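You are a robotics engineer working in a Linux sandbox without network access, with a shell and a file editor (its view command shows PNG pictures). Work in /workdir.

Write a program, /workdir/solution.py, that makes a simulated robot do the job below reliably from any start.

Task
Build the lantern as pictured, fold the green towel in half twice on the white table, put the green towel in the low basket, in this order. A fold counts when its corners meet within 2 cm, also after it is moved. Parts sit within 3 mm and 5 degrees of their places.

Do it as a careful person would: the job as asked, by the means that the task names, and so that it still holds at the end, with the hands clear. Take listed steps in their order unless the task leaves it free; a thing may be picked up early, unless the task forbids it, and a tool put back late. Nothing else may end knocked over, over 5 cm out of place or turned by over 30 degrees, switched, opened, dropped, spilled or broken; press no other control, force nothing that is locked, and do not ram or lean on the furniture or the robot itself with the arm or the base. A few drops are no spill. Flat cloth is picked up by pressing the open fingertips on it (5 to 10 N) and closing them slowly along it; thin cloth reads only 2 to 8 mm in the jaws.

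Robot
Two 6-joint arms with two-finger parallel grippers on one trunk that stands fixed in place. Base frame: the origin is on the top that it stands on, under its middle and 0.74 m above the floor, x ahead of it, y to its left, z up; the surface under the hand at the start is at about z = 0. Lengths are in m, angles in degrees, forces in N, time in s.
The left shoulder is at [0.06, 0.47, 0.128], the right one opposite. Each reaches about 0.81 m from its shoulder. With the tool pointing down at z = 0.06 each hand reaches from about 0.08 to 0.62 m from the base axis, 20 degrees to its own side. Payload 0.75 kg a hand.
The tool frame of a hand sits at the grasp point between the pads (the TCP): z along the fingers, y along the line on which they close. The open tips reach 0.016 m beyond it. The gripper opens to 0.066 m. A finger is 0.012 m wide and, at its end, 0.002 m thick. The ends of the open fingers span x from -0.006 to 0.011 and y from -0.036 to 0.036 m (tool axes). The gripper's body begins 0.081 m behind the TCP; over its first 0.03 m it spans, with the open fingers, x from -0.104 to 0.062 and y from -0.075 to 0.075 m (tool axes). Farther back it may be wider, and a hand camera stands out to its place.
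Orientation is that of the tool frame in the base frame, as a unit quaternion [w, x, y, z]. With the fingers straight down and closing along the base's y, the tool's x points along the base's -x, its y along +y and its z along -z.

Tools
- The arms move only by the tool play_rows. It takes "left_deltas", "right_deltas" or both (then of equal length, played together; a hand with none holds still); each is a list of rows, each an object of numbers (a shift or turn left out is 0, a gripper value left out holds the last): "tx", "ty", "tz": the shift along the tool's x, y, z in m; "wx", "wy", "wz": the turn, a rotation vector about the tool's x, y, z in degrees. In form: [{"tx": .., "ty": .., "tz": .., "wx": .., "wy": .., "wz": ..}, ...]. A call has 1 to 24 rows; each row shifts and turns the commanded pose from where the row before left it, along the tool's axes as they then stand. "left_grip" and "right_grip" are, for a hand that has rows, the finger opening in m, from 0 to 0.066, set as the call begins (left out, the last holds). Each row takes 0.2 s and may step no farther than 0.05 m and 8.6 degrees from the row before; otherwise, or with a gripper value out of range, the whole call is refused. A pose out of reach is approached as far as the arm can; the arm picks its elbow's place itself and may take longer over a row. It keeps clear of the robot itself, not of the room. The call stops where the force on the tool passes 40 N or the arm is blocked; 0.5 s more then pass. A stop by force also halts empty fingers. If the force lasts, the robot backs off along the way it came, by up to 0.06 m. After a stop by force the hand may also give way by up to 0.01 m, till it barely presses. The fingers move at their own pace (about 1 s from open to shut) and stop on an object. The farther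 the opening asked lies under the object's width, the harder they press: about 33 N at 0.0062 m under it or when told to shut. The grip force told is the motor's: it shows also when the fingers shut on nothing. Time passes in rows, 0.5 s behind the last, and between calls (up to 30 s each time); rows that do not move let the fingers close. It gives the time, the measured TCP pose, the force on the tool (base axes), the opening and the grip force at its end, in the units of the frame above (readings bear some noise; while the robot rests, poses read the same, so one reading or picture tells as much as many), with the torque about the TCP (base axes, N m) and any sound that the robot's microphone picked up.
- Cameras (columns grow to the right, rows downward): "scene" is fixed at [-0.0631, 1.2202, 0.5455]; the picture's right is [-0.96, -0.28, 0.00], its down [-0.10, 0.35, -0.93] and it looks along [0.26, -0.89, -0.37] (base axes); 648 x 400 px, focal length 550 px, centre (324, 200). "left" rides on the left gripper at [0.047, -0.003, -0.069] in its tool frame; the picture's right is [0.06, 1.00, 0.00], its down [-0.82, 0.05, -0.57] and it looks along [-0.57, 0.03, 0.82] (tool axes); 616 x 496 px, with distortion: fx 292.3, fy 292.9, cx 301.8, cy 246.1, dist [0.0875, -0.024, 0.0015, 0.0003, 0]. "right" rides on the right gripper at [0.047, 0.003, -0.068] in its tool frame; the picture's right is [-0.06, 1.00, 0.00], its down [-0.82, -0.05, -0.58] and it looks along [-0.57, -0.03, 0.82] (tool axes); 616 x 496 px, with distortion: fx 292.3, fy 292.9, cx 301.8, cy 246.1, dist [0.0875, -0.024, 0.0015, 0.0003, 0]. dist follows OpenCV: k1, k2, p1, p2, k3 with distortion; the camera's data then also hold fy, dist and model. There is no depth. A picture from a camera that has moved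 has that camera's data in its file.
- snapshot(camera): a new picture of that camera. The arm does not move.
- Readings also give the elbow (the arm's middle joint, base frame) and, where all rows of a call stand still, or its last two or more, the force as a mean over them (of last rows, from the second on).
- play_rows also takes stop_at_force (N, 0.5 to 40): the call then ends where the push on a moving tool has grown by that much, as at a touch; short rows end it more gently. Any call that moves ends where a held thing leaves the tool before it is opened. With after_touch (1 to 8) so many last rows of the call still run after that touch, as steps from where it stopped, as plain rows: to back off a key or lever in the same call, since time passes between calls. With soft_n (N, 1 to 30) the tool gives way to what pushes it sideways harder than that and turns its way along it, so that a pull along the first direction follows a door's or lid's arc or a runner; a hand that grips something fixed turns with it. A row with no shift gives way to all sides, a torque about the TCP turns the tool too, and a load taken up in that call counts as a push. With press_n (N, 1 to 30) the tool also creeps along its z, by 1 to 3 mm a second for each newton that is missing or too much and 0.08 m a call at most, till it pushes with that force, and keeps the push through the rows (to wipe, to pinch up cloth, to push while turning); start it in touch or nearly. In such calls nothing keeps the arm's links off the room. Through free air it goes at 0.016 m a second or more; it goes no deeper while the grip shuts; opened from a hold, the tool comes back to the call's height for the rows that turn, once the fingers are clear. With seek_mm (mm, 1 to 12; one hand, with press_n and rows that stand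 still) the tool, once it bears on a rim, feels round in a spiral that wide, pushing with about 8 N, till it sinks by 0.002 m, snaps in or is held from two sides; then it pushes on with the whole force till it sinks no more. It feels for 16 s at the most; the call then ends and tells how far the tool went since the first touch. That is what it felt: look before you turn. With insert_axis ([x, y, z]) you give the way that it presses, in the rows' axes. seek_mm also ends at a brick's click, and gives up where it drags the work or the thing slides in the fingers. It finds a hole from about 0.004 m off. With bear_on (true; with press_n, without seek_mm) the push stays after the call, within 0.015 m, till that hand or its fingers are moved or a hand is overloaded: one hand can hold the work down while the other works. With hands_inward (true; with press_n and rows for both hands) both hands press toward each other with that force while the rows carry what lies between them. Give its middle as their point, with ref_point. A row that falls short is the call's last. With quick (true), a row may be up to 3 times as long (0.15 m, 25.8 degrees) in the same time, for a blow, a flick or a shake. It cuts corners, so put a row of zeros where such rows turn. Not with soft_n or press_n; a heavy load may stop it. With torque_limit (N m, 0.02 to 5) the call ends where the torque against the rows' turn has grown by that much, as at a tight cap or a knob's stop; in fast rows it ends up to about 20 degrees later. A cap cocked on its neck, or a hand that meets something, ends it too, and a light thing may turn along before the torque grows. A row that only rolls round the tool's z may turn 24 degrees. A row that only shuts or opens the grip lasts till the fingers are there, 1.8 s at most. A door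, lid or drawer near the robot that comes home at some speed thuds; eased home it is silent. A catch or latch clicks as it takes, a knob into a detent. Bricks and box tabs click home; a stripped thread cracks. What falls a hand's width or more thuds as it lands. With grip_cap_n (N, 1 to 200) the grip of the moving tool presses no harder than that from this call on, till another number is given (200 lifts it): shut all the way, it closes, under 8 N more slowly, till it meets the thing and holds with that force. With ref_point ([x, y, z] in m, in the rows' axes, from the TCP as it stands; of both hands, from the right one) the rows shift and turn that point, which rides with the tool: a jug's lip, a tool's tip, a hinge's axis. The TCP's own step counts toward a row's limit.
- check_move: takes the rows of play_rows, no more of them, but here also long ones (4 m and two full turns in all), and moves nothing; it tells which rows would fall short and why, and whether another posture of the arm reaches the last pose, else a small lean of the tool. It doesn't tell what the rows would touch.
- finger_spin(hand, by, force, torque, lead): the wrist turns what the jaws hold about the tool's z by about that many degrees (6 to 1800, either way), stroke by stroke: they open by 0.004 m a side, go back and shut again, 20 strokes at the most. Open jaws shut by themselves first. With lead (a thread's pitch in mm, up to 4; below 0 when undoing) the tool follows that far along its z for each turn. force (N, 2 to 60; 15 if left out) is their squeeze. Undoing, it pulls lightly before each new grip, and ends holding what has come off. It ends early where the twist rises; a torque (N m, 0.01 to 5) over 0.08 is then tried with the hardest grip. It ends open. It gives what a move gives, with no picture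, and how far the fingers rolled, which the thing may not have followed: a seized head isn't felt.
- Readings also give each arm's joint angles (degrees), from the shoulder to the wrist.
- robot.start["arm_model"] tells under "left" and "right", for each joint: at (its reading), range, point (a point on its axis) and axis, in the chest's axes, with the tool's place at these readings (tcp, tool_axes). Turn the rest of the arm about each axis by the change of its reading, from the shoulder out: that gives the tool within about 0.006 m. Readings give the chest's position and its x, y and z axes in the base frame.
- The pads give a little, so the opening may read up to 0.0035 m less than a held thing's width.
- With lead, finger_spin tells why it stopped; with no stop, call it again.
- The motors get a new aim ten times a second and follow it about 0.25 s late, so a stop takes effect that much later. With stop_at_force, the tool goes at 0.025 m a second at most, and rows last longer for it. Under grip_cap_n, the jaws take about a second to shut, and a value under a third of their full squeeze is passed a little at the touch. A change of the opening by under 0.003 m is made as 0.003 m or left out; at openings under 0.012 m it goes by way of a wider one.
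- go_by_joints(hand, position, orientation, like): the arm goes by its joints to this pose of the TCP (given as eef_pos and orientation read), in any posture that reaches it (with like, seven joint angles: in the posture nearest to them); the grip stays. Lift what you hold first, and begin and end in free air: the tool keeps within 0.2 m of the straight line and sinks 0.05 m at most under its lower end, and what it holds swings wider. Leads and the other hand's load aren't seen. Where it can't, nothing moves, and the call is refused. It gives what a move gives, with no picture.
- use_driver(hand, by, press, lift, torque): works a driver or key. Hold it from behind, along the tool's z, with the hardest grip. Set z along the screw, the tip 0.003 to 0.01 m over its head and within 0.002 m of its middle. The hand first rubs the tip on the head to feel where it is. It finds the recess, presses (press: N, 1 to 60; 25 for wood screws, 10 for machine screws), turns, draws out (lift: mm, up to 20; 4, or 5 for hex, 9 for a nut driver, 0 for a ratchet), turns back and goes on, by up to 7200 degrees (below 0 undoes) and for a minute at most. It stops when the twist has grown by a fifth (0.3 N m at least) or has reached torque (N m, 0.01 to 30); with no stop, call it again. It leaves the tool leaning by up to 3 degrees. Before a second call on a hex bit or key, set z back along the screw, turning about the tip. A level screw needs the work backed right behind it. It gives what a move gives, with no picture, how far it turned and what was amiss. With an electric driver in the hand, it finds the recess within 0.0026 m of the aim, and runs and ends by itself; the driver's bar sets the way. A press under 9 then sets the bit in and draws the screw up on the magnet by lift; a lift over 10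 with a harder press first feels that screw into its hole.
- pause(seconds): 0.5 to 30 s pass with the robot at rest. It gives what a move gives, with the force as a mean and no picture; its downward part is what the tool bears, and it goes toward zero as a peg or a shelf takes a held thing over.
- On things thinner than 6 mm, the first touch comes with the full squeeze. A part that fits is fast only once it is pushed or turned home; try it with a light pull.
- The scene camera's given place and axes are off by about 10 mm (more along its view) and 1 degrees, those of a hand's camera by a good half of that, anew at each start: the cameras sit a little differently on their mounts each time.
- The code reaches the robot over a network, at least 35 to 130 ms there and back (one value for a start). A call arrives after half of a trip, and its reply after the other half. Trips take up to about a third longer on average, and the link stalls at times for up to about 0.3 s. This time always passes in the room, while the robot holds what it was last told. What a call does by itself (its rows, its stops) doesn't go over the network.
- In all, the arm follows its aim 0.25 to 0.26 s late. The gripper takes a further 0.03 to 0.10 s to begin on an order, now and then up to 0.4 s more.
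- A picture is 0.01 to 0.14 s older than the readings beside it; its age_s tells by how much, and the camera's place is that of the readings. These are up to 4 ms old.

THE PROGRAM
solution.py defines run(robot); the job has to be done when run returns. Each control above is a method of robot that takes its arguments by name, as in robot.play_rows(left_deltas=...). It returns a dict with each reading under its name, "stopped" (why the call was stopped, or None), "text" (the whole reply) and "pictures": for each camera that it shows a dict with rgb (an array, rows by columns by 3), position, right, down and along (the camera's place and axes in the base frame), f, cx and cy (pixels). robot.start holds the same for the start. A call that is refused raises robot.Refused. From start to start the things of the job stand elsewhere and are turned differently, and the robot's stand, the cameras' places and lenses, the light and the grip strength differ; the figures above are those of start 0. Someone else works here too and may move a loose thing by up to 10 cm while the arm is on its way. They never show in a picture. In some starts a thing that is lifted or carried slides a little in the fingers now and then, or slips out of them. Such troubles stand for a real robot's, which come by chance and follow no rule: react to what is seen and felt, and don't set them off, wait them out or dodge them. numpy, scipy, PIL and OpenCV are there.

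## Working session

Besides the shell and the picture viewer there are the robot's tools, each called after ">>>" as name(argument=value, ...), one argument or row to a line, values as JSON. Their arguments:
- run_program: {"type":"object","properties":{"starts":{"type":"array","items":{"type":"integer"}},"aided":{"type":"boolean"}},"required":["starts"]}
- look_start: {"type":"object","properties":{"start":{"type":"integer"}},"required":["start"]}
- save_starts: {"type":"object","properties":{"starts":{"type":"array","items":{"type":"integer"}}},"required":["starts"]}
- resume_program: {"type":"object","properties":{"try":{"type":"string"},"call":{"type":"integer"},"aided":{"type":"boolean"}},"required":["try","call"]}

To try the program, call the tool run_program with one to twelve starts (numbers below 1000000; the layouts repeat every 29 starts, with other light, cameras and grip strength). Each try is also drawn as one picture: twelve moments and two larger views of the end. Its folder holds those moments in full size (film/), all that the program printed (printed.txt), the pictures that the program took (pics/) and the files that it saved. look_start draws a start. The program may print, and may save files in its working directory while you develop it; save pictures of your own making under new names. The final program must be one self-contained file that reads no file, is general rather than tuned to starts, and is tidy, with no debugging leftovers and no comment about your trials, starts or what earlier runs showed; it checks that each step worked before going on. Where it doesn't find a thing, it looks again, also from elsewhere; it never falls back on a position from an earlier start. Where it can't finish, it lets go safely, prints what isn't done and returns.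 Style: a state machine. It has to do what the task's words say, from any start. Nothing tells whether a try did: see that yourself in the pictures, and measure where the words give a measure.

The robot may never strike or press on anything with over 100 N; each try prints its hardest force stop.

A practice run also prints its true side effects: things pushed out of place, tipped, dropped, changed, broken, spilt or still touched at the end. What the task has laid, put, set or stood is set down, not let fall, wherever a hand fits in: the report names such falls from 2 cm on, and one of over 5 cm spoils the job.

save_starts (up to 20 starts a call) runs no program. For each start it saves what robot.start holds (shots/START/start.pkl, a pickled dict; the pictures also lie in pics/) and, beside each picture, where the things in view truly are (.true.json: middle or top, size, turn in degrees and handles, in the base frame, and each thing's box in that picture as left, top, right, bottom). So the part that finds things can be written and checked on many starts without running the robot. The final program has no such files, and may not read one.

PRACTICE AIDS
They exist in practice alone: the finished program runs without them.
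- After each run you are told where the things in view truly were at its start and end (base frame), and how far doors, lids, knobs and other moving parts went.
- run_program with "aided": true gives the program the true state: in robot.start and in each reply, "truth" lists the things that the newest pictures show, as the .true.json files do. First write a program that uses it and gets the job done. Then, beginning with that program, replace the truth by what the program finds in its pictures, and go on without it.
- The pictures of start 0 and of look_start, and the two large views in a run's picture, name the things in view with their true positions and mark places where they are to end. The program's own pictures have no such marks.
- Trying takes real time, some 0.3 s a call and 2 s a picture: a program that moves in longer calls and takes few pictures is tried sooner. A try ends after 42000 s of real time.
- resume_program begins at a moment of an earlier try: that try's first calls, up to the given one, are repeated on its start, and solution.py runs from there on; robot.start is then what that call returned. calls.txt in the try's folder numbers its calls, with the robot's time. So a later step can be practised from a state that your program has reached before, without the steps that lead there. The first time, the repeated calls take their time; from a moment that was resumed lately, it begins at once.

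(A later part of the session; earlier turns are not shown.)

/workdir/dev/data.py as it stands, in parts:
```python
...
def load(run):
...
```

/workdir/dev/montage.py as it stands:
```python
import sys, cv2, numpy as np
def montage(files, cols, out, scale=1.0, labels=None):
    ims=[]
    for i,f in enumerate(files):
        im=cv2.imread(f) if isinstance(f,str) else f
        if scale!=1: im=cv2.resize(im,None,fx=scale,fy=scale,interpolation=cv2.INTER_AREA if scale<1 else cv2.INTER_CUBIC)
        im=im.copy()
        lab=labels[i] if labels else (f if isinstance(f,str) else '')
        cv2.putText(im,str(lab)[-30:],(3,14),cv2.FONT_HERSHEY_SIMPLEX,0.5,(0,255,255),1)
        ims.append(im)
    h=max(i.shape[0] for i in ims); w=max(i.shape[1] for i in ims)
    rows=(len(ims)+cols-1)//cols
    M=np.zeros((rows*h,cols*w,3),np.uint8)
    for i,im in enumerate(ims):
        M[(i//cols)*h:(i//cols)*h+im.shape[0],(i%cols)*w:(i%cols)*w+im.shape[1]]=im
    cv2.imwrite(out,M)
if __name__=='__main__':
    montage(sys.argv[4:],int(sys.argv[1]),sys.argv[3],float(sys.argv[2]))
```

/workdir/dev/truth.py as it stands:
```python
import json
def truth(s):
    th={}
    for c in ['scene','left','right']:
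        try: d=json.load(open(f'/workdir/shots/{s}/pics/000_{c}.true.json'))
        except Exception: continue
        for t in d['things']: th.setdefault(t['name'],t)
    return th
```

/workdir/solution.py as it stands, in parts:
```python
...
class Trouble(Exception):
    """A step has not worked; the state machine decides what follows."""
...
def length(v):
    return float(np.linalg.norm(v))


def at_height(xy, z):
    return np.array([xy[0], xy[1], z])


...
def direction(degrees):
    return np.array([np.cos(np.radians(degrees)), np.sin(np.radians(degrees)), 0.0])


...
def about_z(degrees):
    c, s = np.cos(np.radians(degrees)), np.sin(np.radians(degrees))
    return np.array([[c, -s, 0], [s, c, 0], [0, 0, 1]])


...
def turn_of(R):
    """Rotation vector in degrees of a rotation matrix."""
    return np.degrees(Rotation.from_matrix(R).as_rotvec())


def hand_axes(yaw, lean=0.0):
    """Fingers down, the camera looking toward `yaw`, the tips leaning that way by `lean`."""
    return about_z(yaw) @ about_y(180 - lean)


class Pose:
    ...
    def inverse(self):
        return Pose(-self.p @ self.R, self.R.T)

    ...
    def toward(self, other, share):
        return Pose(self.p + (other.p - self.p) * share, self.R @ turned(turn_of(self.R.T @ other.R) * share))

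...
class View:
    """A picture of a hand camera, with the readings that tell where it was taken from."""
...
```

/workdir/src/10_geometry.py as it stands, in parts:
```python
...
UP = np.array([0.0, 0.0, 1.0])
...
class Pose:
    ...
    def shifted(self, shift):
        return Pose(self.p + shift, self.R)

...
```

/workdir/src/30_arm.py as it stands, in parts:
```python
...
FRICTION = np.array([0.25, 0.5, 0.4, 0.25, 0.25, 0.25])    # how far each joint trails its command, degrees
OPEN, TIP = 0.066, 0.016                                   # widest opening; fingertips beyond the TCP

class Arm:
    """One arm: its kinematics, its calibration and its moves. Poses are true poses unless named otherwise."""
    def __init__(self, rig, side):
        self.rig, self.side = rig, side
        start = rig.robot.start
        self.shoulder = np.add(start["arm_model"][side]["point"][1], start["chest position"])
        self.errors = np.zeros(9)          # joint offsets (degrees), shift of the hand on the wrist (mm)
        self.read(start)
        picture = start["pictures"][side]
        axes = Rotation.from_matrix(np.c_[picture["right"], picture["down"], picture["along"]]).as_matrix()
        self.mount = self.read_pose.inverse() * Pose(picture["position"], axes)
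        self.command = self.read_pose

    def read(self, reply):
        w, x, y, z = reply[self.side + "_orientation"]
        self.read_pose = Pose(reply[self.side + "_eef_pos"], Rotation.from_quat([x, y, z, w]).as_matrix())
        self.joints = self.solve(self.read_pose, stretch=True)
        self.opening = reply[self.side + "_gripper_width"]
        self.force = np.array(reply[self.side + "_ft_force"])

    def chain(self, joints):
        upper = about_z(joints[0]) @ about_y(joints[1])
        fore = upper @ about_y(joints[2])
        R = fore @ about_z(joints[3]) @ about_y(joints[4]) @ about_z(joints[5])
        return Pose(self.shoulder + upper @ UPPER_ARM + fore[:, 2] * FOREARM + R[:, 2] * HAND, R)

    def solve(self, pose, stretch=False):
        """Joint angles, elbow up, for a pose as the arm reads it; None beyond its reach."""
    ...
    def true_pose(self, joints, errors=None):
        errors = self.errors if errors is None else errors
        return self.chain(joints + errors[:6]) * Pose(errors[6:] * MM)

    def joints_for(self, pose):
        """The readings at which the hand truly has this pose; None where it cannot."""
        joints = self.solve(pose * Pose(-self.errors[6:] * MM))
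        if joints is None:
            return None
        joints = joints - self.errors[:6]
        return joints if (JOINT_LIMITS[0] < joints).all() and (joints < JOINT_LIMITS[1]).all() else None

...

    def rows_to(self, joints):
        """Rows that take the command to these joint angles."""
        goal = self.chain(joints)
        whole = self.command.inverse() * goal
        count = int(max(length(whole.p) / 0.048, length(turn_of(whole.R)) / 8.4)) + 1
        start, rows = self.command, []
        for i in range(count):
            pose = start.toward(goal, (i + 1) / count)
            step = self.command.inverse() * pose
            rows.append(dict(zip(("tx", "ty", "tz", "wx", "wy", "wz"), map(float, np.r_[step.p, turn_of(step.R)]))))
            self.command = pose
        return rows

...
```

View /workdir/start0/pics/000_right.png

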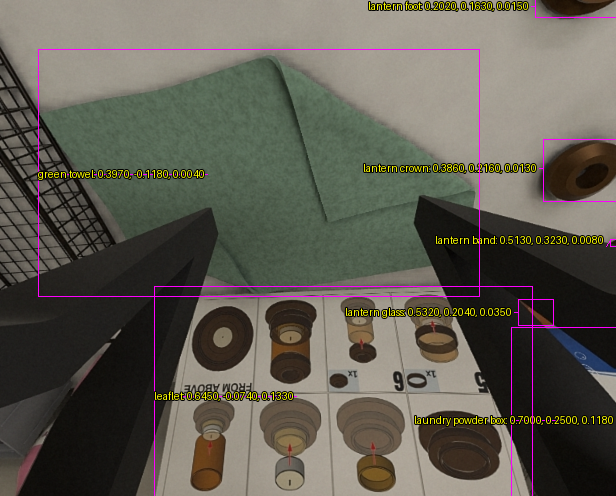

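```bash
cd /workdir; python3 - <<'E'
import pickle,sys
sys.path.insert(0,'dev')
from truth import truth
L=pickle.load(open('runs/006_start13/log.pkl','rb'))
for k,r in L:
    if k not in('snap','cmd'):
        last=r
print(last['text']); print(list(last.keys()))
for n,t in truth(13).items(): print(t)
E
cat runs/007_start3/printed.txt | head -30; head -12 runs/007_start3/calls.txt | cut -c1-300
```

```text
t: 312.7
left_eef_pos: [0.2488, 0.4664, 0.1976]
left_orientation: [0.001, 0.0, 1.0, -0.004]
left_ft_force: [0.6, 0.0, 0.7]
left_mean force: [0.3, 0.09, -0.08]
left_moment: [0.02, 0.03, -0.01]
left_gripper_width: 0.066
left_grasp_force: 0.0
left_joint angles: [0.5, -32.5, 0.0, 125.5, 0.5, 87.0, 0.5]
left_elbow: [-0.0511, 0.471, 0.4129]
right_eef_pos: [0.1412, -0.1993, 0.0981]
right_orientation: [-0.032, -0.642, 0.766, -0.029]
right_ft_force: [1.2, 2.5, 0.0]
right_mean force: [0.88, 3.05, -0.35]
right_moment: [-0.07, -0.05, 0.06]
right_gripper_width: 0.0
right_grasp_force: 24.2
right_joint angles: [73.8, -5.2, 0.0, 122.0, -0.8, 68.3, -5.9]
right_elbow: [0.069, -0.439, 0.432]
right joints allow a turn about the tool's z of: [180.0, -170.0]
chest position: [0.0001, 0.0, 0.1279]
chest axes: [[1.0, 0.0, 0.0], [0.0, 1.0, 0.0], [0.0, 0.0, 1.0]]
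['stopped', 'text', 't', 'left_eef_pos', 'left_orientation', 'left_ft_force', 'left_mean force', 'left_moment', 'left_gripper_width', 'left_grasp_force', 'left_joint angles', 'left_elbow', 'right_eef_pos', 'right_orientation', 'right_ft_force', 'right_mean force', 'right_moment', 'right_gripper_width', 'right_grasp_force', 'right_joint angles', 'right_elbow', "right joints allow a turn about the tool's z of", 'chest position', 'chest axes', 'pictures']
{'name': 'lantern foot', 'centre': [0.314, 0.181, 0.015], 'size': [0.088, 0.088, 0.03], 'yaw': -98.0, 'tilt': 0, 'foot_top_z': [0.0, 0.03], 'box': [252, 260, 308, 297]}
{'name': 'lantern cup', 'centre': [0.3, 0.396, 0.007], 'size': [0.045, 0.045, 0.014], 'yaw': 127.0, 'tilt': 0, 'foot_top_z': [0.0, 0.014], 'box': [211, 338, 249, 368]}
{'name': 'lantern tealight', 'centre': [0.38, 0.299, 0.009], 'size': [0.038, 0.038, 0.017], 'yaw': 3.0, 'tilt': 0, 'foot_top_z': [0.0, 0.017], 'box': [194, 296, 222, 319]}
{'name': 'lantern glass', 'centre': [0.47, 0.228, 0.035], 'size': [0.062, 0.062, 0.07], 'yaw': -88.0, 'tilt': 0, 'foot_top_z': [0.0, 0.07], 'box': [153, 237, 197, 294]}
{'name': 'lantern band', 'centre': [0.474, 0.323, 0.008], 'size': [0.07, 0.07, 0.016], 'yaw': -30.0, 'tilt': 0, 'foot_top_z': [0.0, 0.016], 'box': [113, 291, 166, 324]}
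{'name': 'lantern crown', 'centre': [0.202, 0.253, 0.013], 'size': [0.064, 0.064, 0.025], 'yaw': -41.0, 'tilt': 0, 'foot_top_z': [0.0, 0.025], 'box': [315, 291, 361, 323]}
{'name': 'green towel', 'centre': [0.387, -0.113, 0.004], 'corners': [[0.33, 0.041, 0.004], [0.254, -0.347, 0.003], [0.429, -0.326, 0.014], [0.505, 0.129, 0.003]], 'top_z': 0.018, 'own_corners': [[0.254, -0.347, 0.003], [0.395, -0.222, 0.008], [0.505, 0.129, 0.003], [0.418, -0.054, 0.008]], 'lies_open': 0.81, 'box': [195, 191, 378, 264]}
{'name': 'white table', 'top': [0.35, -0.1, 0.0], 'size': [1.28, 0.84], 'yaw': -90.0}
{'name': 'low basket', 'top': [0.399, -0.453, 0.004], 'size': [0.182, 0.362], 'yaw': -90.0}
{'name': 'leaflet', 'centre': [0.648, -0.105, 0.133], 'size': [0.42, 0.193, 0.265], 'yaw': -93.0, 'tilt': 0, 'foot_top_z': [0.0, 0.265], 'box': [81, 86, 263, 251]}
{'name': 'laundry powder box', 'centre': [0.7, 0.25, 0.118], 'size': [0.19, 0.098, 0.235], 'yaw': -90.0, 'tilt': 0, 'foot_top_z': [0.0, 0.235], 'box': [0, 122, 106, 280]}
byj t 1.7 1.2s None [ 1.3  1.3 -4.3] [0.03 0.88 0.03 0.31 0.1  0.04] []
byj t 3.1 1.0s None [-0.33 -0.94 -5.1 ] [-0.22  1.03 -0.04  0.04  0.1  -0.33] []
0 0.30 dither 2.6/-5.4 3.3/-6.2 0.5/0.7 1.9/0.8 0.6/-0.7 0.1/-0.9
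byj t 14.9 0.6s None [ -3.03   2.06 -10.6 ] [ 0.05  1.09  1.01 -0.03 -0.32  0.21] []
0 0.30 push 2.4/-4.5 2.6/-4.3 1.6/-3.6 1.3/-2.5 1.1/-1.8 0.7/-1.2
byj t 20.8 0.6s None [ -3.13   2.06 -10.8 ] [ 0.04  1.09  1.05 -0.03 -0.36  0.2 ] []
0 0.30 backoff 2.3/-5.0 1.8/-6.1 1.3/-0.5 1.7/1.0 0.4/-0.7 1.1/-0.3
byj t 31.2 1.2s None [ 1.69 -0.91 -2.8 ] [ 0.31  0.75 -0.03  0.   -0.31 -0.08] []
1 0.22 dither 2.1/-3.5 3.8/-3.8 0.4/-0.6 0.8/0.8 0.1/-0.3 1.3/-0.1
byj t 43.0 0.9s None [-0.91  3.49 -7.6 ] [ 0.07  0.82  0.88  0.06 -0.14 -0.17] []
1 0.22 push 2.1/-3.9 2.5/-3.7 2.1/-1.7 1.3/-1.5 0.9/-1.3 0.8/-1.2
byj t 48.8 0.7s None [-1.21  3.49 -8.1 ] [-0.17  0.62  1.13  0.26 -0.48  0.04] []
1 0.22 backoff 1.5/-2.7 1.6/-4.2 0.6/0.0 0.4/-0.1 0.4/0.6 0.4/-0.9
byj t 59.7 1.4s None [-3.08  2.41 -7.1 ] [ 0.16  0.05  1.29 -0.05 -0.42  0.05] []
2 0.48 dither 3.0/-8.5 2.7/-10.6 1.3/-3.8 1.8/0.8 0.8/-1.3 1.2/0.5
byj t 71.7 0.8s None [ -2.98   1.21 -15.8 ] [-0.04  1.11  1.29  0.11 -0.51 -0.17] []
2 0.48 push 1.4/-3.9 1.7/-3.0 1.3/-2.5 1.2/-0.8 1.1/-10.2 1.1/-10.3
byj t 77.5 0.7s None [ -2.88   0.51 -20.5 ] [-0.06  1.82  1.06 -0.01 -0.32  0.05] []
2 0.48 backoff 1.4/-4.5 1.8/-7.9 0.4/-2.8 0.8/0.7 0.3/-0.6 0.4/-0.4
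byj t 87.4 0.7s None [  0.63  -1.71 -12.2 ] [-0.15  1.78 -0.2   0.01 -0.02 -0.03] []
3 0.42 dither 2.1/-3.6 3.8/-8.8 0.3/-2.8 0.3/0.5 0.7/0.6 0.1/0.7
byj t 99.4 0.8s None [ -2.87   1.79 -16.4 ] [-0.01  1.6   0.91 -0.   -0.12 -0.  ] []
3 0.42 push 2.3/-3.7 2.6/-4.0 1.5/-2.2 1.2/-1.3 1.0/-2.9 0.9/-2.2
byj t 105.1 0.8s None [ -2.87   1.29 -17.1 ] [ 0.    1.73  0.86 -0.15 -0.12  0.04] []
3 0.42 backoff 1.9/-3.6 1.6/-7.7 0.5/-1.8 1.2/-0.7 0.2/-0.5 0.2/1.6
byj t 115.2 0.8s None [-2.65  2.53 -7.8 ] [ 0.05  0.19  1.2  -0.01 -0.3  -0.14] []
4 0.48 dither 1.3/-8.0 2.3/-11.2 2.0/-6.5 1.9/2.8 1.5/1.7 1.3/0.2
byj t 127.0 0.8s None [ -2.75   1.23 -15.4 ] [-0.09  0.99  1.36  0.03 -0.65 -0.03] []
4 0.48 push 2.2/-3.8 2.6/-4.4 2.4/-4.2 2.2/-3.3 2.1/-2.8 2.3/-2.7
byj t 132.8 0.6s None [ -2.75   0.63 -14.9 ] [-0.17  1.25  0.85  0.06 -0.15  0.15] []
1 1.7 s go_by_joints
2 3.1 s go_by_joints
3 4.3 s play_rows
4 6.2 s play_rows
5 8.2 s play_rows
6 10.1 s play_rows
7 12.1 s play_rows
8 14.0 s play_rows
9 14.9 s go_by_joints
10 16.1 s play_rows
11 16.9 s play_rows
12 17.7 s play_rows
```

```bash
cd /workdir; python3 - <<'E'
import re
s=open('src/30_arm.py').read()
a=s.index('    def rows_to(self, joints):')
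s=s[:a]+'''    def needs(self, pose):
        joints = self.joints_for(pose)
        if joints is None:
            raise Trouble(f"the {self.side} hand cannot reach {pose.p.round(3)}")
        return joints

    def swing(self, pose, pace=1.0):
        """Joint angles, row by row, of an arc about the shoulder to this pose."""
        start, goal = self.aim, self.needs(pose)
        first, last = (self.chain(np.r_[0, q[1:]]).p - self.shoulder for q in (start, goal))
        travel = length(last - first) + np.radians(abs(goal[0] - start[0])) * max(first[0], last[0])
        turn = np.abs(goal - start)
        spin = abs(goal[0] - start[0] - goal[5] + start[5]) + turn[3] + abs((goal - start)[[1, 2, 4]].sum())
        count = int(max(travel / 0.04, spin / 7.5, turn.max() / 12) / pace) + 1
        path = []
        for share in np.linspace(0, 1, count + 1)[1:-1]:
            joints = start + (goal - start) * share
            place = self.shoulder + about_z(joints[0]) @ (first + (last - first) * share)
            path.append(self.solve(Pose(place, self.chain(joints).R), stretch=True))
        return path + [goal]

    def line(self, *poses, step=0.02):
        """Joint angles, row by row, of straight lines through these poses."""
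        start, path = self.true_pose(self.aim), []
        for pose in poses:
            count = int(max(length(pose.p - start.p) / step, length(turn_of(start.R.T @ pose.R)) / 7.5)) + 1
            path += [self.needs(start.toward(pose, (i + 1) / count)) for i in range(count)]
            start = pose
        return path

    def rows_to(self, joints):
        """Rows to these joint angles; the command leads each joint by its friction."""
        self.lead = np.clip(self.lead + 3 * (joints - self.aim), -FRICTION, FRICTION)
        self.aim = joints
        start, goal = self.command, self.chain(joints + self.lead)
        whole = start.inverse() * goal
        count = int(max(length(whole.p) / 0.049, length(turn_of(whole.R)) / 8.5)) + 1
        rows = []
        for i in range(count):
            pose = start.toward(goal, (i + 1) / count)
            step = self.command.inverse() * pose
            rows.append(dict(zip(STILL, map(float, np.r_[step.p, turn_of(step.R)]))))
            self.command = pose
        return rows

    def restart(self):
        """After a stop the robot's command starts afresh from where the hand is."""
        self.command, self.aim, self.lead, self.trust = self.read_pose, self.joints, np.zeros(6), 1.0

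    def learn(self):
        """A hand that has come to rest off its aim in free air tells where the command really is."""
        aim = self.chain(self.aim)
        self.command = aim.toward(self.read_pose, self.trust) * aim.inverse() * self.command
        self.trust = max(0.5, self.trust * 0.7)

    def play(self, path, grip=None, **options):
        return self.rig.play({self: path}, {self: grip}, **options)

    def go(self, pose, grip=None, pace=1.0):
        return self.play(self.swing(pose, pace), grip)

    def move(self, *poses, step=0.02, **options):
        return self.play(self.line(*poses, step=step), **options)

    def hold_still(self, rows, grip=None, **options):
        return self.play([None] * rows, grip, free=False, **options)

    def look(self):
        return View(self.rig.robot.snapshot(camera=self.side)["pictures"][self.side], self)


class Rig:
    """Both arms and the calls that move them."""

    def __init__(self, robot):
        self.robot = robot
        self.left, self.right = Arm(self, "left"), Arm(self, "right")

    def play(self, paths, grips, free=True, **options):
        """Plays paths of joint angles together; None is a row that stands still."""
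        todo = {arm: list(path) for arm, path in paths.items()}
        while any(todo.values()):
            rows = {arm: [] for arm in todo}
            while any(todo.values()) and max(map(len, rows.values())) < 21:
                for arm, path in todo.items():
                    joints = path.pop(0) if path else None
                    rows[arm] += [STILL] if joints is None else arm.rows_to(joints)
                for some in rows.values():
                    some += [STILL] * (max(map(len, rows.values())) - len(some))
            call = {arm.side + "_deltas": some for arm, some in rows.items()}
            call.update({arm.side + "_grip": float(np.clip(grip, 0, OPEN)) for arm, grip in grips.items() if grip is not None})
            reply = self.robot.play_rows(**call, **options)
            self.left.read(reply)
            self.right.read(reply)
            cut_short = reply["stopped"] or any("out of reach" in key for key in reply)
            for arm in todo:
                if cut_short or "press_n" in options or "soft_n" in options:
                    arm.restart()
                elif free and not any(todo.values()):
                    arm.learn()
            if cut_short:
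                break
        return reply
'''
s=s.replace("        self.command = self.read_pose\n\n    def read","        self.restart()\n\n    def read")
s=s.replace("OPEN, TIP = ","STILL = dict.fromkeys((\"tx\", \"ty\", \"tz\", \"wx\", \"wy\", \"wz\"), 0.0)\nOPEN, TIP = ")
open('src/30_arm.py','w').write(s)
E
cat > dev/common.py <<'E'

import time, pickle
np.set_printoptions(precision=3,suppress=True,linewidth=200)
OFF13={'left':[-1.46,-0.42,0.6,3.12,-1.51,-1.8],'right':[0,0.65,-0.25,-1.56,2.1,-0.35]}
def thing(reply,name):
    t=reply.get('truth')
    if isinstance(t,dict): t=t['things']
    return next((x for x in t or [] if x['name']==name),None)
def towel_truth(robot,cam='scene',tag=''):
    t=thing(robot.snapshot(camera=cam),'green towel')
    if t: print(tag,'towel',{k:v for k,v in t.items() if k not in('name','box','corners')})
    return t
def say(tag,a,r):
    print(tag,'t',r['t'],'p',a.pose.p*1e3,'aim err',(a.read_pose.p-a.chain(a.aim).p)*1e3,'F',a.force,'w',a.opening,r[a.side+'_grasp_force'],r['stopped'],[ (k,r[k]) for k in r if k not in a.rig.robot.start and 'mean force' not in k and 'allow a turn' not in k])
E
cat > dev/exp_cloth1.py <<'E'

def run(robot):
    rig=Rig(robot); L,R=rig.left,rig.right
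    for a in (L,R): a.errors[:6]=OFF13[a.side]
    t=towel_truth(robot); c=np.array(t['own_corners'])
    r=L.go(Pose([0.36,0.12,0.2],hand_axes(-80,20))); say('L',L,r)
    p=c[1]+direction(-40)*0.04
    ax=hand_axes(50)
    r=R.go(Pose(at_height(p,0.1),ax),grip=0.05); say('over',R,r)
    r=R.move(Pose(at_height(p,TIP+0.02),ax)); say('near',R,r)
    R.look(); L.look()
    t0=time.time()
    r=R.hold_still(10,press_n=7); say('press',R,r); print(r['text'][-300:])
    R.look(); L.look()
    r=R.hold_still(10,grip=0,press_n=7); say('shut',R,r); print(time.time()-t0)
    R.look(); L.look(); towel_truth(robot)
    r=R.move(Pose(at_height(p,0.06),ax)); say('lift',R,r)
    R.look(); L.look(); towel_truth(robot)
    q=p+direction(-40)*0.07
    r=R.move(Pose(at_height(q,0.07),ax)); say('over',R,r)
    R.look(); L.look(); towel_truth(robot)
    r=R.move(Pose(at_height(q+direction(-40)*0.04,0.04),ax)); say('over',R,r)
    r=R.hold_still(5,grip=0.04)
    r=R.move(Pose(at_height(q,0.2),ax)); say('up',R,r)
    R.look(); L.look(); towel_truth(robot)
E
cat > mk.sh <<'E'
#!/bin/bash
# usage: mk.sh [dev files...]  builds solution.py from src/* and the given files
cd /workdir; cat src/*.py "$@" > solution.py; python3 -c "import ast;ast.parse(open('/workdir/solution.py').read())" && wc -l solution.py
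E
chmod +x mk.sh; ./mk.sh dev/common.py dev/exp_cloth1.py
```

```text
473 solution.py
```

>>> run_program(
  starts=[13],
  aided=true,
)

```text
start 13: the program ran to its end; ended at 24 s after 27 calls; force stops 0; side effects: none; picture: runs/008_start13/film.png
truly, at the start (base frame, m): lantern foot middle [0.314, 0.181, 0.015], turned -98.0 degrees; lantern cup middle [0.3, 0.396, 0.007], turned 127.0 degrees; lantern tealight middle [0.38, 0.299, 0.009], turned 3.0 degrees; lantern glass middle [0.47, 0.228, 0.035], turned -88.0 degrees; lantern band middle [0.474, 0.323, 0.008], turned -30.0 degrees; lantern crown middle [0.202, 0.253, 0.013], turned -41.0 degrees; green towel middle [0.387, -0.113, 0.004], its own corners [[0.254, -0.347, 0.003], [0.395, -0.222, 0.008], [0.505, 0.129, 0.003], [0.418, -0.054, 0.008]], 81% lying open; white table top [0.35, -0.1, 0.0], turned -90.0 degrees; low basket top [0.399, -0.453, 0.004], turned -90.0 degrees; leaflet middle [0.648, -0.105, 0.133], turned -93.0 degrees; low basket middle [0.399, -0.453, 0.034], turned -90.0 degrees; laundry powder box middle [0.7, 0.25, 0.118], turned -90.0 degrees
truly, at the end (base frame, m): lantern foot middle [0.314, 0.181, 0.015], turned -98.0 degrees; lantern cup middle [0.3, 0.396, 0.007], turned 127.0 degrees; lantern tealight middle [0.38, 0.299, 0.009], turned 3.0 degrees; lantern glass middle [0.47, 0.228, 0.035], turned -88.0 degrees; lantern band middle [0.474, 0.323, 0.008], turned -30.0 degrees; lantern crown middle [0.202, 0.253, 0.013], turned -41.0 degrees; green towel middle [0.44, -0.192, 0.01], its own corners [[0.328, -0.352, 0.005], [0.481, -0.299, 0.021], [0.488, 0.065, 0.003], [0.465, -0.135, 0.008]], 62% lying open; white table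 top [0.35, -0.1, 0.0], turned -90.0 degrees; low basket top [0.399, -0.453, 0.004], turned -90.0 degrees; low basket middle [0.399, -0.453, 0.034], turned -90.0 degrees; leaflet middle [0.648, -0.105, 0.133], turned -93.0 degrees; lid middle [0.7, -0.45, 0.249], turned -90.0 degrees; fabric softener middle [0.7, -0.45, 0.132], turned -90.0 degrees; laundry powder box middle [0.7, 0.25, 0.118], turned -90.0 degrees; parts bin middle [0.395, -0.66, 0.063], turned -90.0 degrees; parts bin middle [0.65, -0.66, 0.063], turned -90.0 degrees
 towel {'centre': [0.387, -0.113, 0.004], 'top_z': 0.018, 'own_corners': [[0.254, -0.347, 0.003], [0.395, -0.222, 0.008], [0.505, 0.129, 0.003], [0.418, -0.054, 0.008]], 'lies_open': 0.81}
L t 3.9 p [360.755 119.361 198.292] aim err [ 0.745 -0.615 -1.722] F [ 0.5 -0.7  3.6] w 0.066 0.0 None []
over t 6.1 p [ 427.908 -248.987  101.066] aim err [ 2.374 -1.32   1.143] F [0.4 0.5 2.6] w 0.05 0.0 None []
near t 7.6 p [ 423.596 -248.978   35.046] aim err [-1.997 -1.305 -0.948] F [1.4 1.  2.7] w 0.05 0.0 None []
press t 10.4 p [ 425.199 -248.117   18.761] aim err [0. 0. 0.] F [-0.1 -0.7  9.8] w 0.05 0.0 None []
ht_grasp_force: 0.0
right_joint angles: [31.2, 22.6, 0.0, 99.6, 1.8, 55.0, -18.8]
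right_elbow: [0.206, -0.3821, 0.3821]
right joints allow a turn about the tool's z of: [190.0, -150.0]
chest position: [0.0001, 0.0, 0.1279]
chest axes: [[1.0, 0.0, 0.0001], [0.0, 1.0, -0.0001], [-0.0001, 0.0001, 1.0]]
shut t 14.3 p [ 425.298 -248.117   18.76 ] aim err [-0.  0.  0.] F [ 0.7 -0.2  9.4] w 0.0078 17.6 None []
28.43688726425171
 towel {'centre': [0.392, -0.12, 0.005], 'top_z': 0.021, 'own_corners': [[0.262, -0.352, 0.003], [0.41, -0.237, 0.006], [0.501, 0.125, 0.003], [0.425, -0.061, 0.008]], 'lies_open': 0.77}
lift t 15.8 p [ 421.1   -248.057   46.832] aim err [ -4.535  -0.26  -13.41 ] F [ 1.1  0.4 -4.1] w 0.0077 17.2 None []
 towel {'centre': [0.391, -0.121, 0.008], 'top_z': 0.049, 'own_corners': [[0.262, -0.352, 0.003], [0.406, -0.238, 0.026], [0.502, 0.124, 0.003], [0.425, -0.063, 0.008]], 'lies_open': 0.76}
over t 17.6 p [ 478.243 -294.88    74.661] aim err [-1.032 -2.179  4.617] F [-7.  -3.2 -1.3] w 0.0077 16.8 None []
 towel {'centre': [0.425, -0.173, 0.016], 'top_z': 0.077, 'own_corners': [[0.31, -0.351, 0.003], [0.463, -0.286, 0.052], [0.492, 0.082, 0.003], [0.452, -0.115, 0.01]], 'lies_open': 0.65}
over t 19.2 p [ 508.995 -318.237   40.548] aim err [-0.907  0.158  0.576] F [-6.9 -2.4  0.5] w 0.0077 17.7 None []
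up t 23.6 p [ 482.739 -294.704  196.21 ] aim err [ 3.553 -2.003 -3.802] F [ 1.8 -0.7 -3. ] w 0.0396 0.0 None []
 towel {'centre': [0.44, -0.192, 0.01], 'top_z': 0.05, 'own_corners': [[0.328, -0.352, 0.005], [0.481, -0.299, 0.021], [0.488, 0.065, 0.003], [0.465, -0.135, 0.008]], 'lies_open': 0.62}
```

```bash
cd /workdir; ls runs/008_start13/pics/*.png; python3 - <<'E'
import sys,glob,cv2; sys.path.insert(0,'dev')
from montage import montage
fs=sorted(glob.glob('runs/008_start13/pics/*_left.png'))[1:]+sorted(glob.glob('runs/008_start13/pics/*_right.png'))[1:]
montage([cv2.rotate(cv2.imread(f),cv2.ROTATE_180) for f in fs],4,'out/m.png',0.7,[f[-13:] for f in fs])
E
```

```text
runs/008_start13/pics/000_left.png
runs/008_start13/pics/000_right.png
runs/008_start13/pics/000_scene.png
runs/008_start13/pics/001_scene.png
runs/008_start13/pics/006_right.png
runs/008_start13/pics/007_left.png
runs/008_start13/pics/009_right.png
runs/008_start13/pics/010_left.png
runs/008_start13/pics/013_right.png
runs/008_start13/pics/014_left.png
runs/008_start13/pics/015_scene.png
runs/008_start13/pics/017_right.png
runs/008_start13/pics/018_left.png
runs/008_start13/pics/019_scene.png
runs/008_start13/pics/021_right.png
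runs/008_start13/pics/022_left.png
runs/008_start13/pics/023_scene.png
runs/008_start13/pics/028_right.png
runs/008_start13/pics/029_left.png
runs/008_start13/pics/030_scene.png
```

View /workdir/out/m.png

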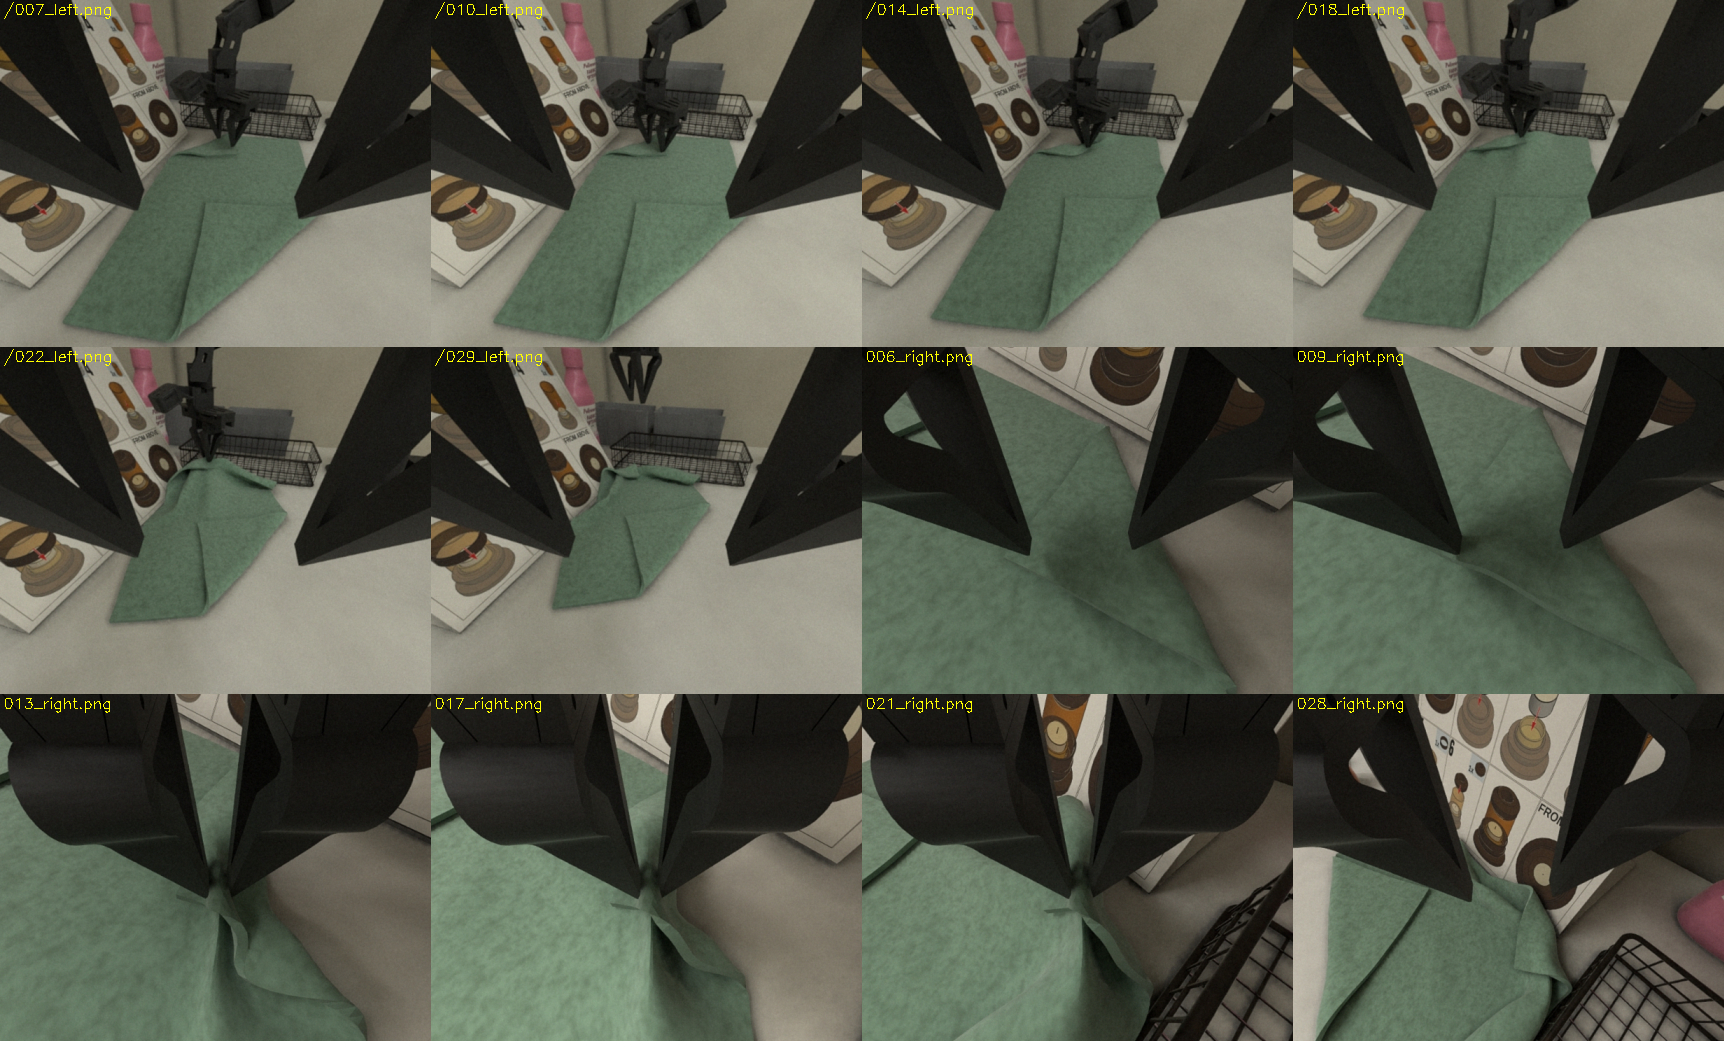

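```bash
cd /workdir; cat >> dev/common.py <<'E'
import os
START=int(os.getcwd().split('start')[-1]) if 'start' in os.getcwd() else -1
def settle(a,pose,tol=0.0006,n=5):
    for i in range(n):
        a.move(pose.shifted(UP*0.006),pose,step=0.004)
        if abs(a.pose.p[2]-pose.p[2])<tol and length(a.pose.p-pose.p)<0.003: break
    return i
E
cat > dev/exp_cloth2.py <<'E'

def run(robot):
    rig=Rig(robot); L,R=rig.left,rig.right
    for a in (L,R): a.errors[:6]=OFF13[a.side]
    t=towel_truth(robot); c=np.array(t['own_corners'])
    R.go(Pose([0.33,-0.2,0.12],hand_axes(65,25)))
    inset,w={13:(0.012,0.045),42:(0.028,0.028),71:(0.02,0.066)}[START]
    p=c[3]+direction(147)*inset
    ax=hand_axes(-33)
    L.go(Pose(at_height(p,0.1),ax),grip=w)
    L.move(Pose(at_height(p,TIP+0.02),ax)); L.look()
    for z in np.arange(0.010,0.001,-0.001):
        n=settle(L,Pose(at_height(p,TIP+z),ax))
        r=L.hold_still(6,grip=0); print('z %.1f'%(z*1e3),n,'at',(L.pose.p-at_height(p,TIP))*1e3,'w',L.opening,r['left_grasp_force'],L.force)
        if L.opening>0.0008:
            L.look(); R.look(); towel_truth(robot)
            L.move(Pose(at_height(p+direction(147)*0.02,0.06),ax)); L.look(); R.look(); towel_truth(robot); print('w',L.opening)
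            break
        L.play(L.line(Pose(at_height(p,TIP+0.015),ax))+[None]*3,grip=w)
    else: return
    for d,z in ((0.08,0.12),(0.15,0.13),(0.22,0.08),(0.27,0.03)):
        L.move(Pose(at_height(p+direction(147)*d,z),ax)); towel_truth(robot)
    L.hold_still(5,grip=0.04)
    L.move(Pose(at_height(p+direction(147)*d,0.2),ax)); L.look(); R.look(); towel_truth(robot)
E
./mk.sh dev/common.py dev/exp_cloth2.py
```

```text
479 solution.py
```

>>> run_program(
  starts=[13,42,71],
  aided=true,
)

```text
start 13: the program crashed; ended at 4 s after 2 calls; force stops 0; side effects: none; picture: runs/009_start13/film.png
truly, at the start (base frame, m): lantern foot middle [0.314, 0.181, 0.015], turned -98.0 degrees; lantern cup middle [0.3, 0.396, 0.007], turned 127.0 degrees; lantern tealight middle [0.38, 0.299, 0.009], turned 3.0 degrees; lantern glass middle [0.47, 0.228, 0.035], turned -88.0 degrees; lantern band middle [0.474, 0.323, 0.008], turned -30.0 degrees; lantern crown middle [0.202, 0.253, 0.013], turned -41.0 degrees; green towel middle [0.387, -0.113, 0.004], its own corners [[0.254, -0.347, 0.003], [0.395, -0.222, 0.008], [0.505, 0.129, 0.003], [0.418, -0.054, 0.008]], 81% lying open; white table top [0.35, -0.1, 0.0], turned -90.0 degrees; low basket top [0.399, -0.453, 0.004], turned -90.0 degrees; leaflet middle [0.648, -0.105, 0.133], turned -93.0 degrees; low basket middle [0.399, -0.453, 0.034], turned -90.0 degrees; laundry powder box middle [0.7, 0.25, 0.118], turned -90.0 degrees
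truly, at the end (base frame, m): lantern foot middle [0.314, 0.181, 0.015], turned -98.0 degrees; lantern cup middle [0.3, 0.396, 0.007], turned 127.0 degrees; lantern tealight middle [0.38, 0.299, 0.009], turned 3.0 degrees; lantern glass middle [0.47, 0.228, 0.035], turned -88.0 degrees; lantern band middle [0.474, 0.323, 0.008], turned -30.0 degrees; lantern crown middle [0.202, 0.253, 0.013], turned -41.0 degrees; green towel middle [0.387, -0.113, 0.004], its own corners [[0.254, -0.347, 0.003], [0.395, -0.222, 0.008], [0.505, 0.129, 0.003], [0.418, -0.054, 0.008]], 81% lying open; white table top [0.35, -0.1, 0.0], turned -90.0 degrees; low basket top [0.399, -0.453, 0.004], turned -90.0 degrees; low basket middle [0.399, -0.453, 0.034], turned -90.0 degrees; leaflet middle [0.648, -0.105, 0.133], turned -93.0 degrees; fabric softener middle [0.7, -0.45, 0.132], turned -90.0 degrees; laundry powder box middle [0.7, 0.25, 0.118], turned -90.0 degrees
 towel {'centre': [0.387, -0.113, 0.004], 'top_z': 0.018, 'own_corners': [[0.254, -0.347, 0.003], [0.395, -0.222, 0.008], [0.505, 0.129, 0.003], [0.418, -0.054, 0.008]], 'lies_open': 0.81}
Traceback (most recent call last):
  File "solution.py", line 465, in run
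    L.go(Pose(at_height(p,0.1),ax),grip=w)
    ~~~~^^^^^^^^^^^^^^^^^^^^^^^^^^^^^^^^^^
  File "solution.py", line 391, in go
    return self.play(self.swing(pose, pace), grip)
                     ~~~~~~~~~~^^^^^^^^^^^^
  File "solution.py", line 340, in swing
    start, goal = self.aim, self.needs(pose)
                            ~~~~~~~~~~^^^^^^
  File "solution.py", line 335, in needs
    raise Trouble(f"the {self.side} hand cannot reach {pose.p.round(3)}")
<run_path>.Trouble: the left hand cannot reach [ 0.408 -0.047  0.1  ]

start 42: the program crashed; ended at 4 s after 2 calls; force stops 0; side effects: none; picture: runs/009_start42/film.png
truly, at the start (base frame, m): lantern foot middle [0.314, 0.181, 0.015], turned -98.0 degrees; lantern cup middle [0.3, 0.396, 0.007], turned 127.0 degrees; lantern tealight middle [0.38, 0.299, 0.009], turned 3.0 degrees; lantern glass middle [0.47, 0.228, 0.035], turned -88.0 degrees; lantern band middle [0.474, 0.323, 0.008], turned -30.0 degrees; lantern crown middle [0.202, 0.253, 0.013], turned -41.0 degrees; green towel middle [0.387, -0.113, 0.004], its own corners [[0.254, -0.347, 0.003], [0.395, -0.222, 0.008], [0.505, 0.129, 0.003], [0.418, -0.054, 0.008]], 81% lying open; white table top [0.35, -0.1, 0.0], turned -90.0 degrees; low basket top [0.399, -0.453, 0.004], turned -90.0 degrees; leaflet middle [0.648, -0.105, 0.133], turned -93.0 degrees; low basket middle [0.399, -0.453, 0.034], turned -90.0 degrees; laundry powder box middle [0.7, 0.25, 0.118], turned -90.0 degrees
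truly, at the end (base frame, m): lantern foot middle [0.314, 0.181, 0.015], turned -98.0 degrees; lantern cup middle [0.3, 0.396, 0.007], turned 127.0 degrees; lantern tealight middle [0.38, 0.299, 0.009], turned 3.0 degrees; lantern glass middle [0.47, 0.228, 0.035], turned -88.0 degrees; lantern band middle [0.474, 0.323, 0.008], turned -30.0 degrees; lantern crown middle [0.202, 0.253, 0.013], turned -41.0 degrees; green towel middle [0.387, -0.113, 0.004], its own corners [[0.254, -0.347, 0.003], [0.395, -0.222, 0.008], [0.505, 0.129, 0.003], [0.418, -0.054, 0.008]], 81% lying open; white table top [0.35, -0.1, 0.0], turned -90.0 degrees; low basket middle [0.399, -0.453, 0.034], turned -90.0 degrees; leaflet middle [0.648, -0.105, 0.133], turned -93.0 degrees; laundry powder box middle [0.7, 0.25, 0.118], turned -90.0 degrees; fabric softener middle [0.7, -0.45, 0.132], turned -90.0 degrees
 towel {'centre': [0.387, -0.113, 0.004], 'top_z': 0.018, 'own_corners': [[0.254, -0.347, 0.003], [0.395, -0.222, 0.008], [0.505, 0.129, 0.003], [0.418, -0.054, 0.008]], 'lies_open': 0.81}
Traceback (most recent call last):
  File "solution.py", line 465, in run
    L.go(Pose(at_height(p,0.1),ax),grip=w)
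    ~~~~^^^^^^^^^^^^^^^^^^^^^^^^^^^^^^^^^^
  File "solution.py", line 391, in go
    return self.play(self.swing(pose, pace), grip)
                     ~~~~~~~~~~^^^^^^^^^^^^
  File "solution.py", line 340, in swing
    start, goal = self.aim, self.needs(pose)
                            ~~~~~~~~~~^^^^^^
  File "solution.py", line 335, in needs
    raise Trouble(f"the {self.side} hand cannot reach {pose.p.round(3)}")
<run_path>.Trouble: the left hand cannot reach [ 0.395 -0.039  0.1  ]

start 71: the program crashed; ended at 4 s after 2 calls; force stops 0; side effects: none; picture: runs/009_start71/film.png
truly, at the start (base frame, m): lantern foot middle [0.314, 0.181, 0.015], turned -98.0 degrees; lantern cup middle [0.3, 0.396, 0.007], turned 127.0 degrees; lantern tealight middle [0.38, 0.299, 0.009], turned 3.0 degrees; lantern glass middle [0.47, 0.228, 0.035], turned -88.0 degrees; lantern band middle [0.474, 0.323, 0.008], turned -30.0 degrees; lantern crown middle [0.202, 0.253, 0.013], turned -41.0 degrees; green towel middle [0.387, -0.113, 0.004], its own corners [[0.254, -0.347, 0.003], [0.395, -0.222, 0.008], [0.505, 0.129, 0.003], [0.418, -0.054, 0.008]], 81% lying open; white table top [0.35, -0.1, 0.0], turned -90.0 degrees; low basket top [0.399, -0.453, 0.004], turned -90.0 degrees; leaflet middle [0.648, -0.105, 0.133], turned -93.0 degrees; laundry powder box middle [0.7, 0.25, 0.118], turned -90.0 degrees; parts bin middle [0.65, 0.46, 0.063], turned -90.0 degrees; low basket middle [0.399, -0.453, 0.034], turned -90.0 degrees
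truly, at the end (base frame, m): lantern foot middle [0.314, 0.181, 0.015], turned -98.0 degrees; lantern cup middle [0.3, 0.396, 0.007], turned 127.0 degrees; lantern tealight middle [0.38, 0.299, 0.009], turned 3.0 degrees; lantern glass middle [0.47, 0.228, 0.035], turned -88.0 degrees; lantern band middle [0.474, 0.323, 0.008], turned -30.0 degrees; lantern crown middle [0.202, 0.253, 0.013], turned -41.0 degrees; green towel middle [0.387, -0.113, 0.004], its own corners [[0.254, -0.347, 0.003], [0.395, -0.222, 0.008], [0.505, 0.129, 0.003], [0.418, -0.054, 0.008]], 81% lying open; white table top [0.35, -0.1, 0.0], turned -90.0 degrees; low basket top [0.399, -0.453, 0.004], turned -90.0 degrees; low basket middle [0.399, -0.453, 0.034], turned -90.0 degrees; leaflet middle [0.648, -0.105, 0.133], turned -93.0 degrees; laundry powder box middle [0.7, 0.25, 0.118], turned -90.0 degrees; parts bin middle [0.65, 0.46, 0.063], turned -90.0 degrees; fabric softener middle [0.7, -0.45, 0.132], turned -90.0 degrees
 towel {'centre': [0.387, -0.113, 0.004], 'top_z': 0.018, 'own_corners': [[0.254, -0.347, 0.003], [0.395, -0.222, 0.008], [0.505, 0.129, 0.003], [0.418, -0.054, 0.008]], 'lies_open': 0.81}
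Traceback (most recent call last):
  File "solution.py", line 465, in run
    L.go(Pose(at_height(p,0.1),ax),grip=w)
    ~~~~^^^^^^^^^^^^^^^^^^^^^^^^^^^^^^^^^^
  File "solution.py", line 391, in go
    return self.play(self.swing(pose, pace), grip)
                     ~~~~~~~~~~^^^^^^^^^^^^
  File "solution.py", line 340, in swing
    start, goal = self.aim, self.needs(pose)
                            ~~~~~~~~~~^^^^^^
  File "solution.py", line 335, in needs
    raise Trouble(f"the {self.side} hand cannot reach {pose.p.round(3)}")
<run_path>.Trouble: the left hand cannot reach [ 0.401 -0.043  0.1  ]
```

```bash
cd /workdir; cat > dev/exp_cloth2.py <<'E'

def run(robot):
    rig=Rig(robot); L,R=rig.right,rig.left
    for a in (L,R): a.errors[:6]=OFF13[a.side]
    t=towel_truth(robot); c=np.array(t['own_corners'])
    R.go(Pose([0.42,0.2,0.12],hand_axes(-90,25)))
    inset,w={13:(0.012,0.045),42:(0.028,0.028),71:(0.02,0.066)}[START]
    p=c[3]+direction(147)*inset
    ax=hand_axes(147)
    L.go(Pose(at_height(p,0.1),ax),grip=w)
    L.move(Pose(at_height(p,TIP+0.02),ax)); L.look()
    for z in np.arange(0.010,0.001,-0.001):
        n=settle(L,Pose(at_height(p,TIP+z),ax))
        r=L.hold_still(6,grip=0); print('z %.1f'%(z*1e3),n,'at',(L.pose.p-at_height(p,TIP))*1e3,'w',L.opening,r['right_grasp_force'],L.force)
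        if L.opening>0.0008:
            L.look(); R.look(); towel_truth(robot)
            L.move(Pose(at_height(p+direction(147)*0.02,0.06),ax)); L.look(); R.look(); towel_truth(robot); print('w',L.opening)
            break
        L.play(L.line(Pose(at_height(p,TIP+0.015),ax))+[None]*3,grip=w)
    else: return
    R.go(Pose([0.45,0.35,0.2],hand_axes(-90,25)))
    for d,z in ((0.08,0.12),(0.15,0.12),(0.21,0.08),(0.25,0.03)):
        L.move(Pose(at_height(p+direction(147)*d,z),hand_axes(110,15)))
    L.hold_still(5,grip=0.04)
    L.move(Pose(at_height(p+direction(147)*(d-0.1),0.15),hand_axes(70,20))); L.look(); R.look(); towel_truth(robot)
E
./mk.sh dev/common.py dev/exp_cloth2.py
```

```text
480 solution.py
```

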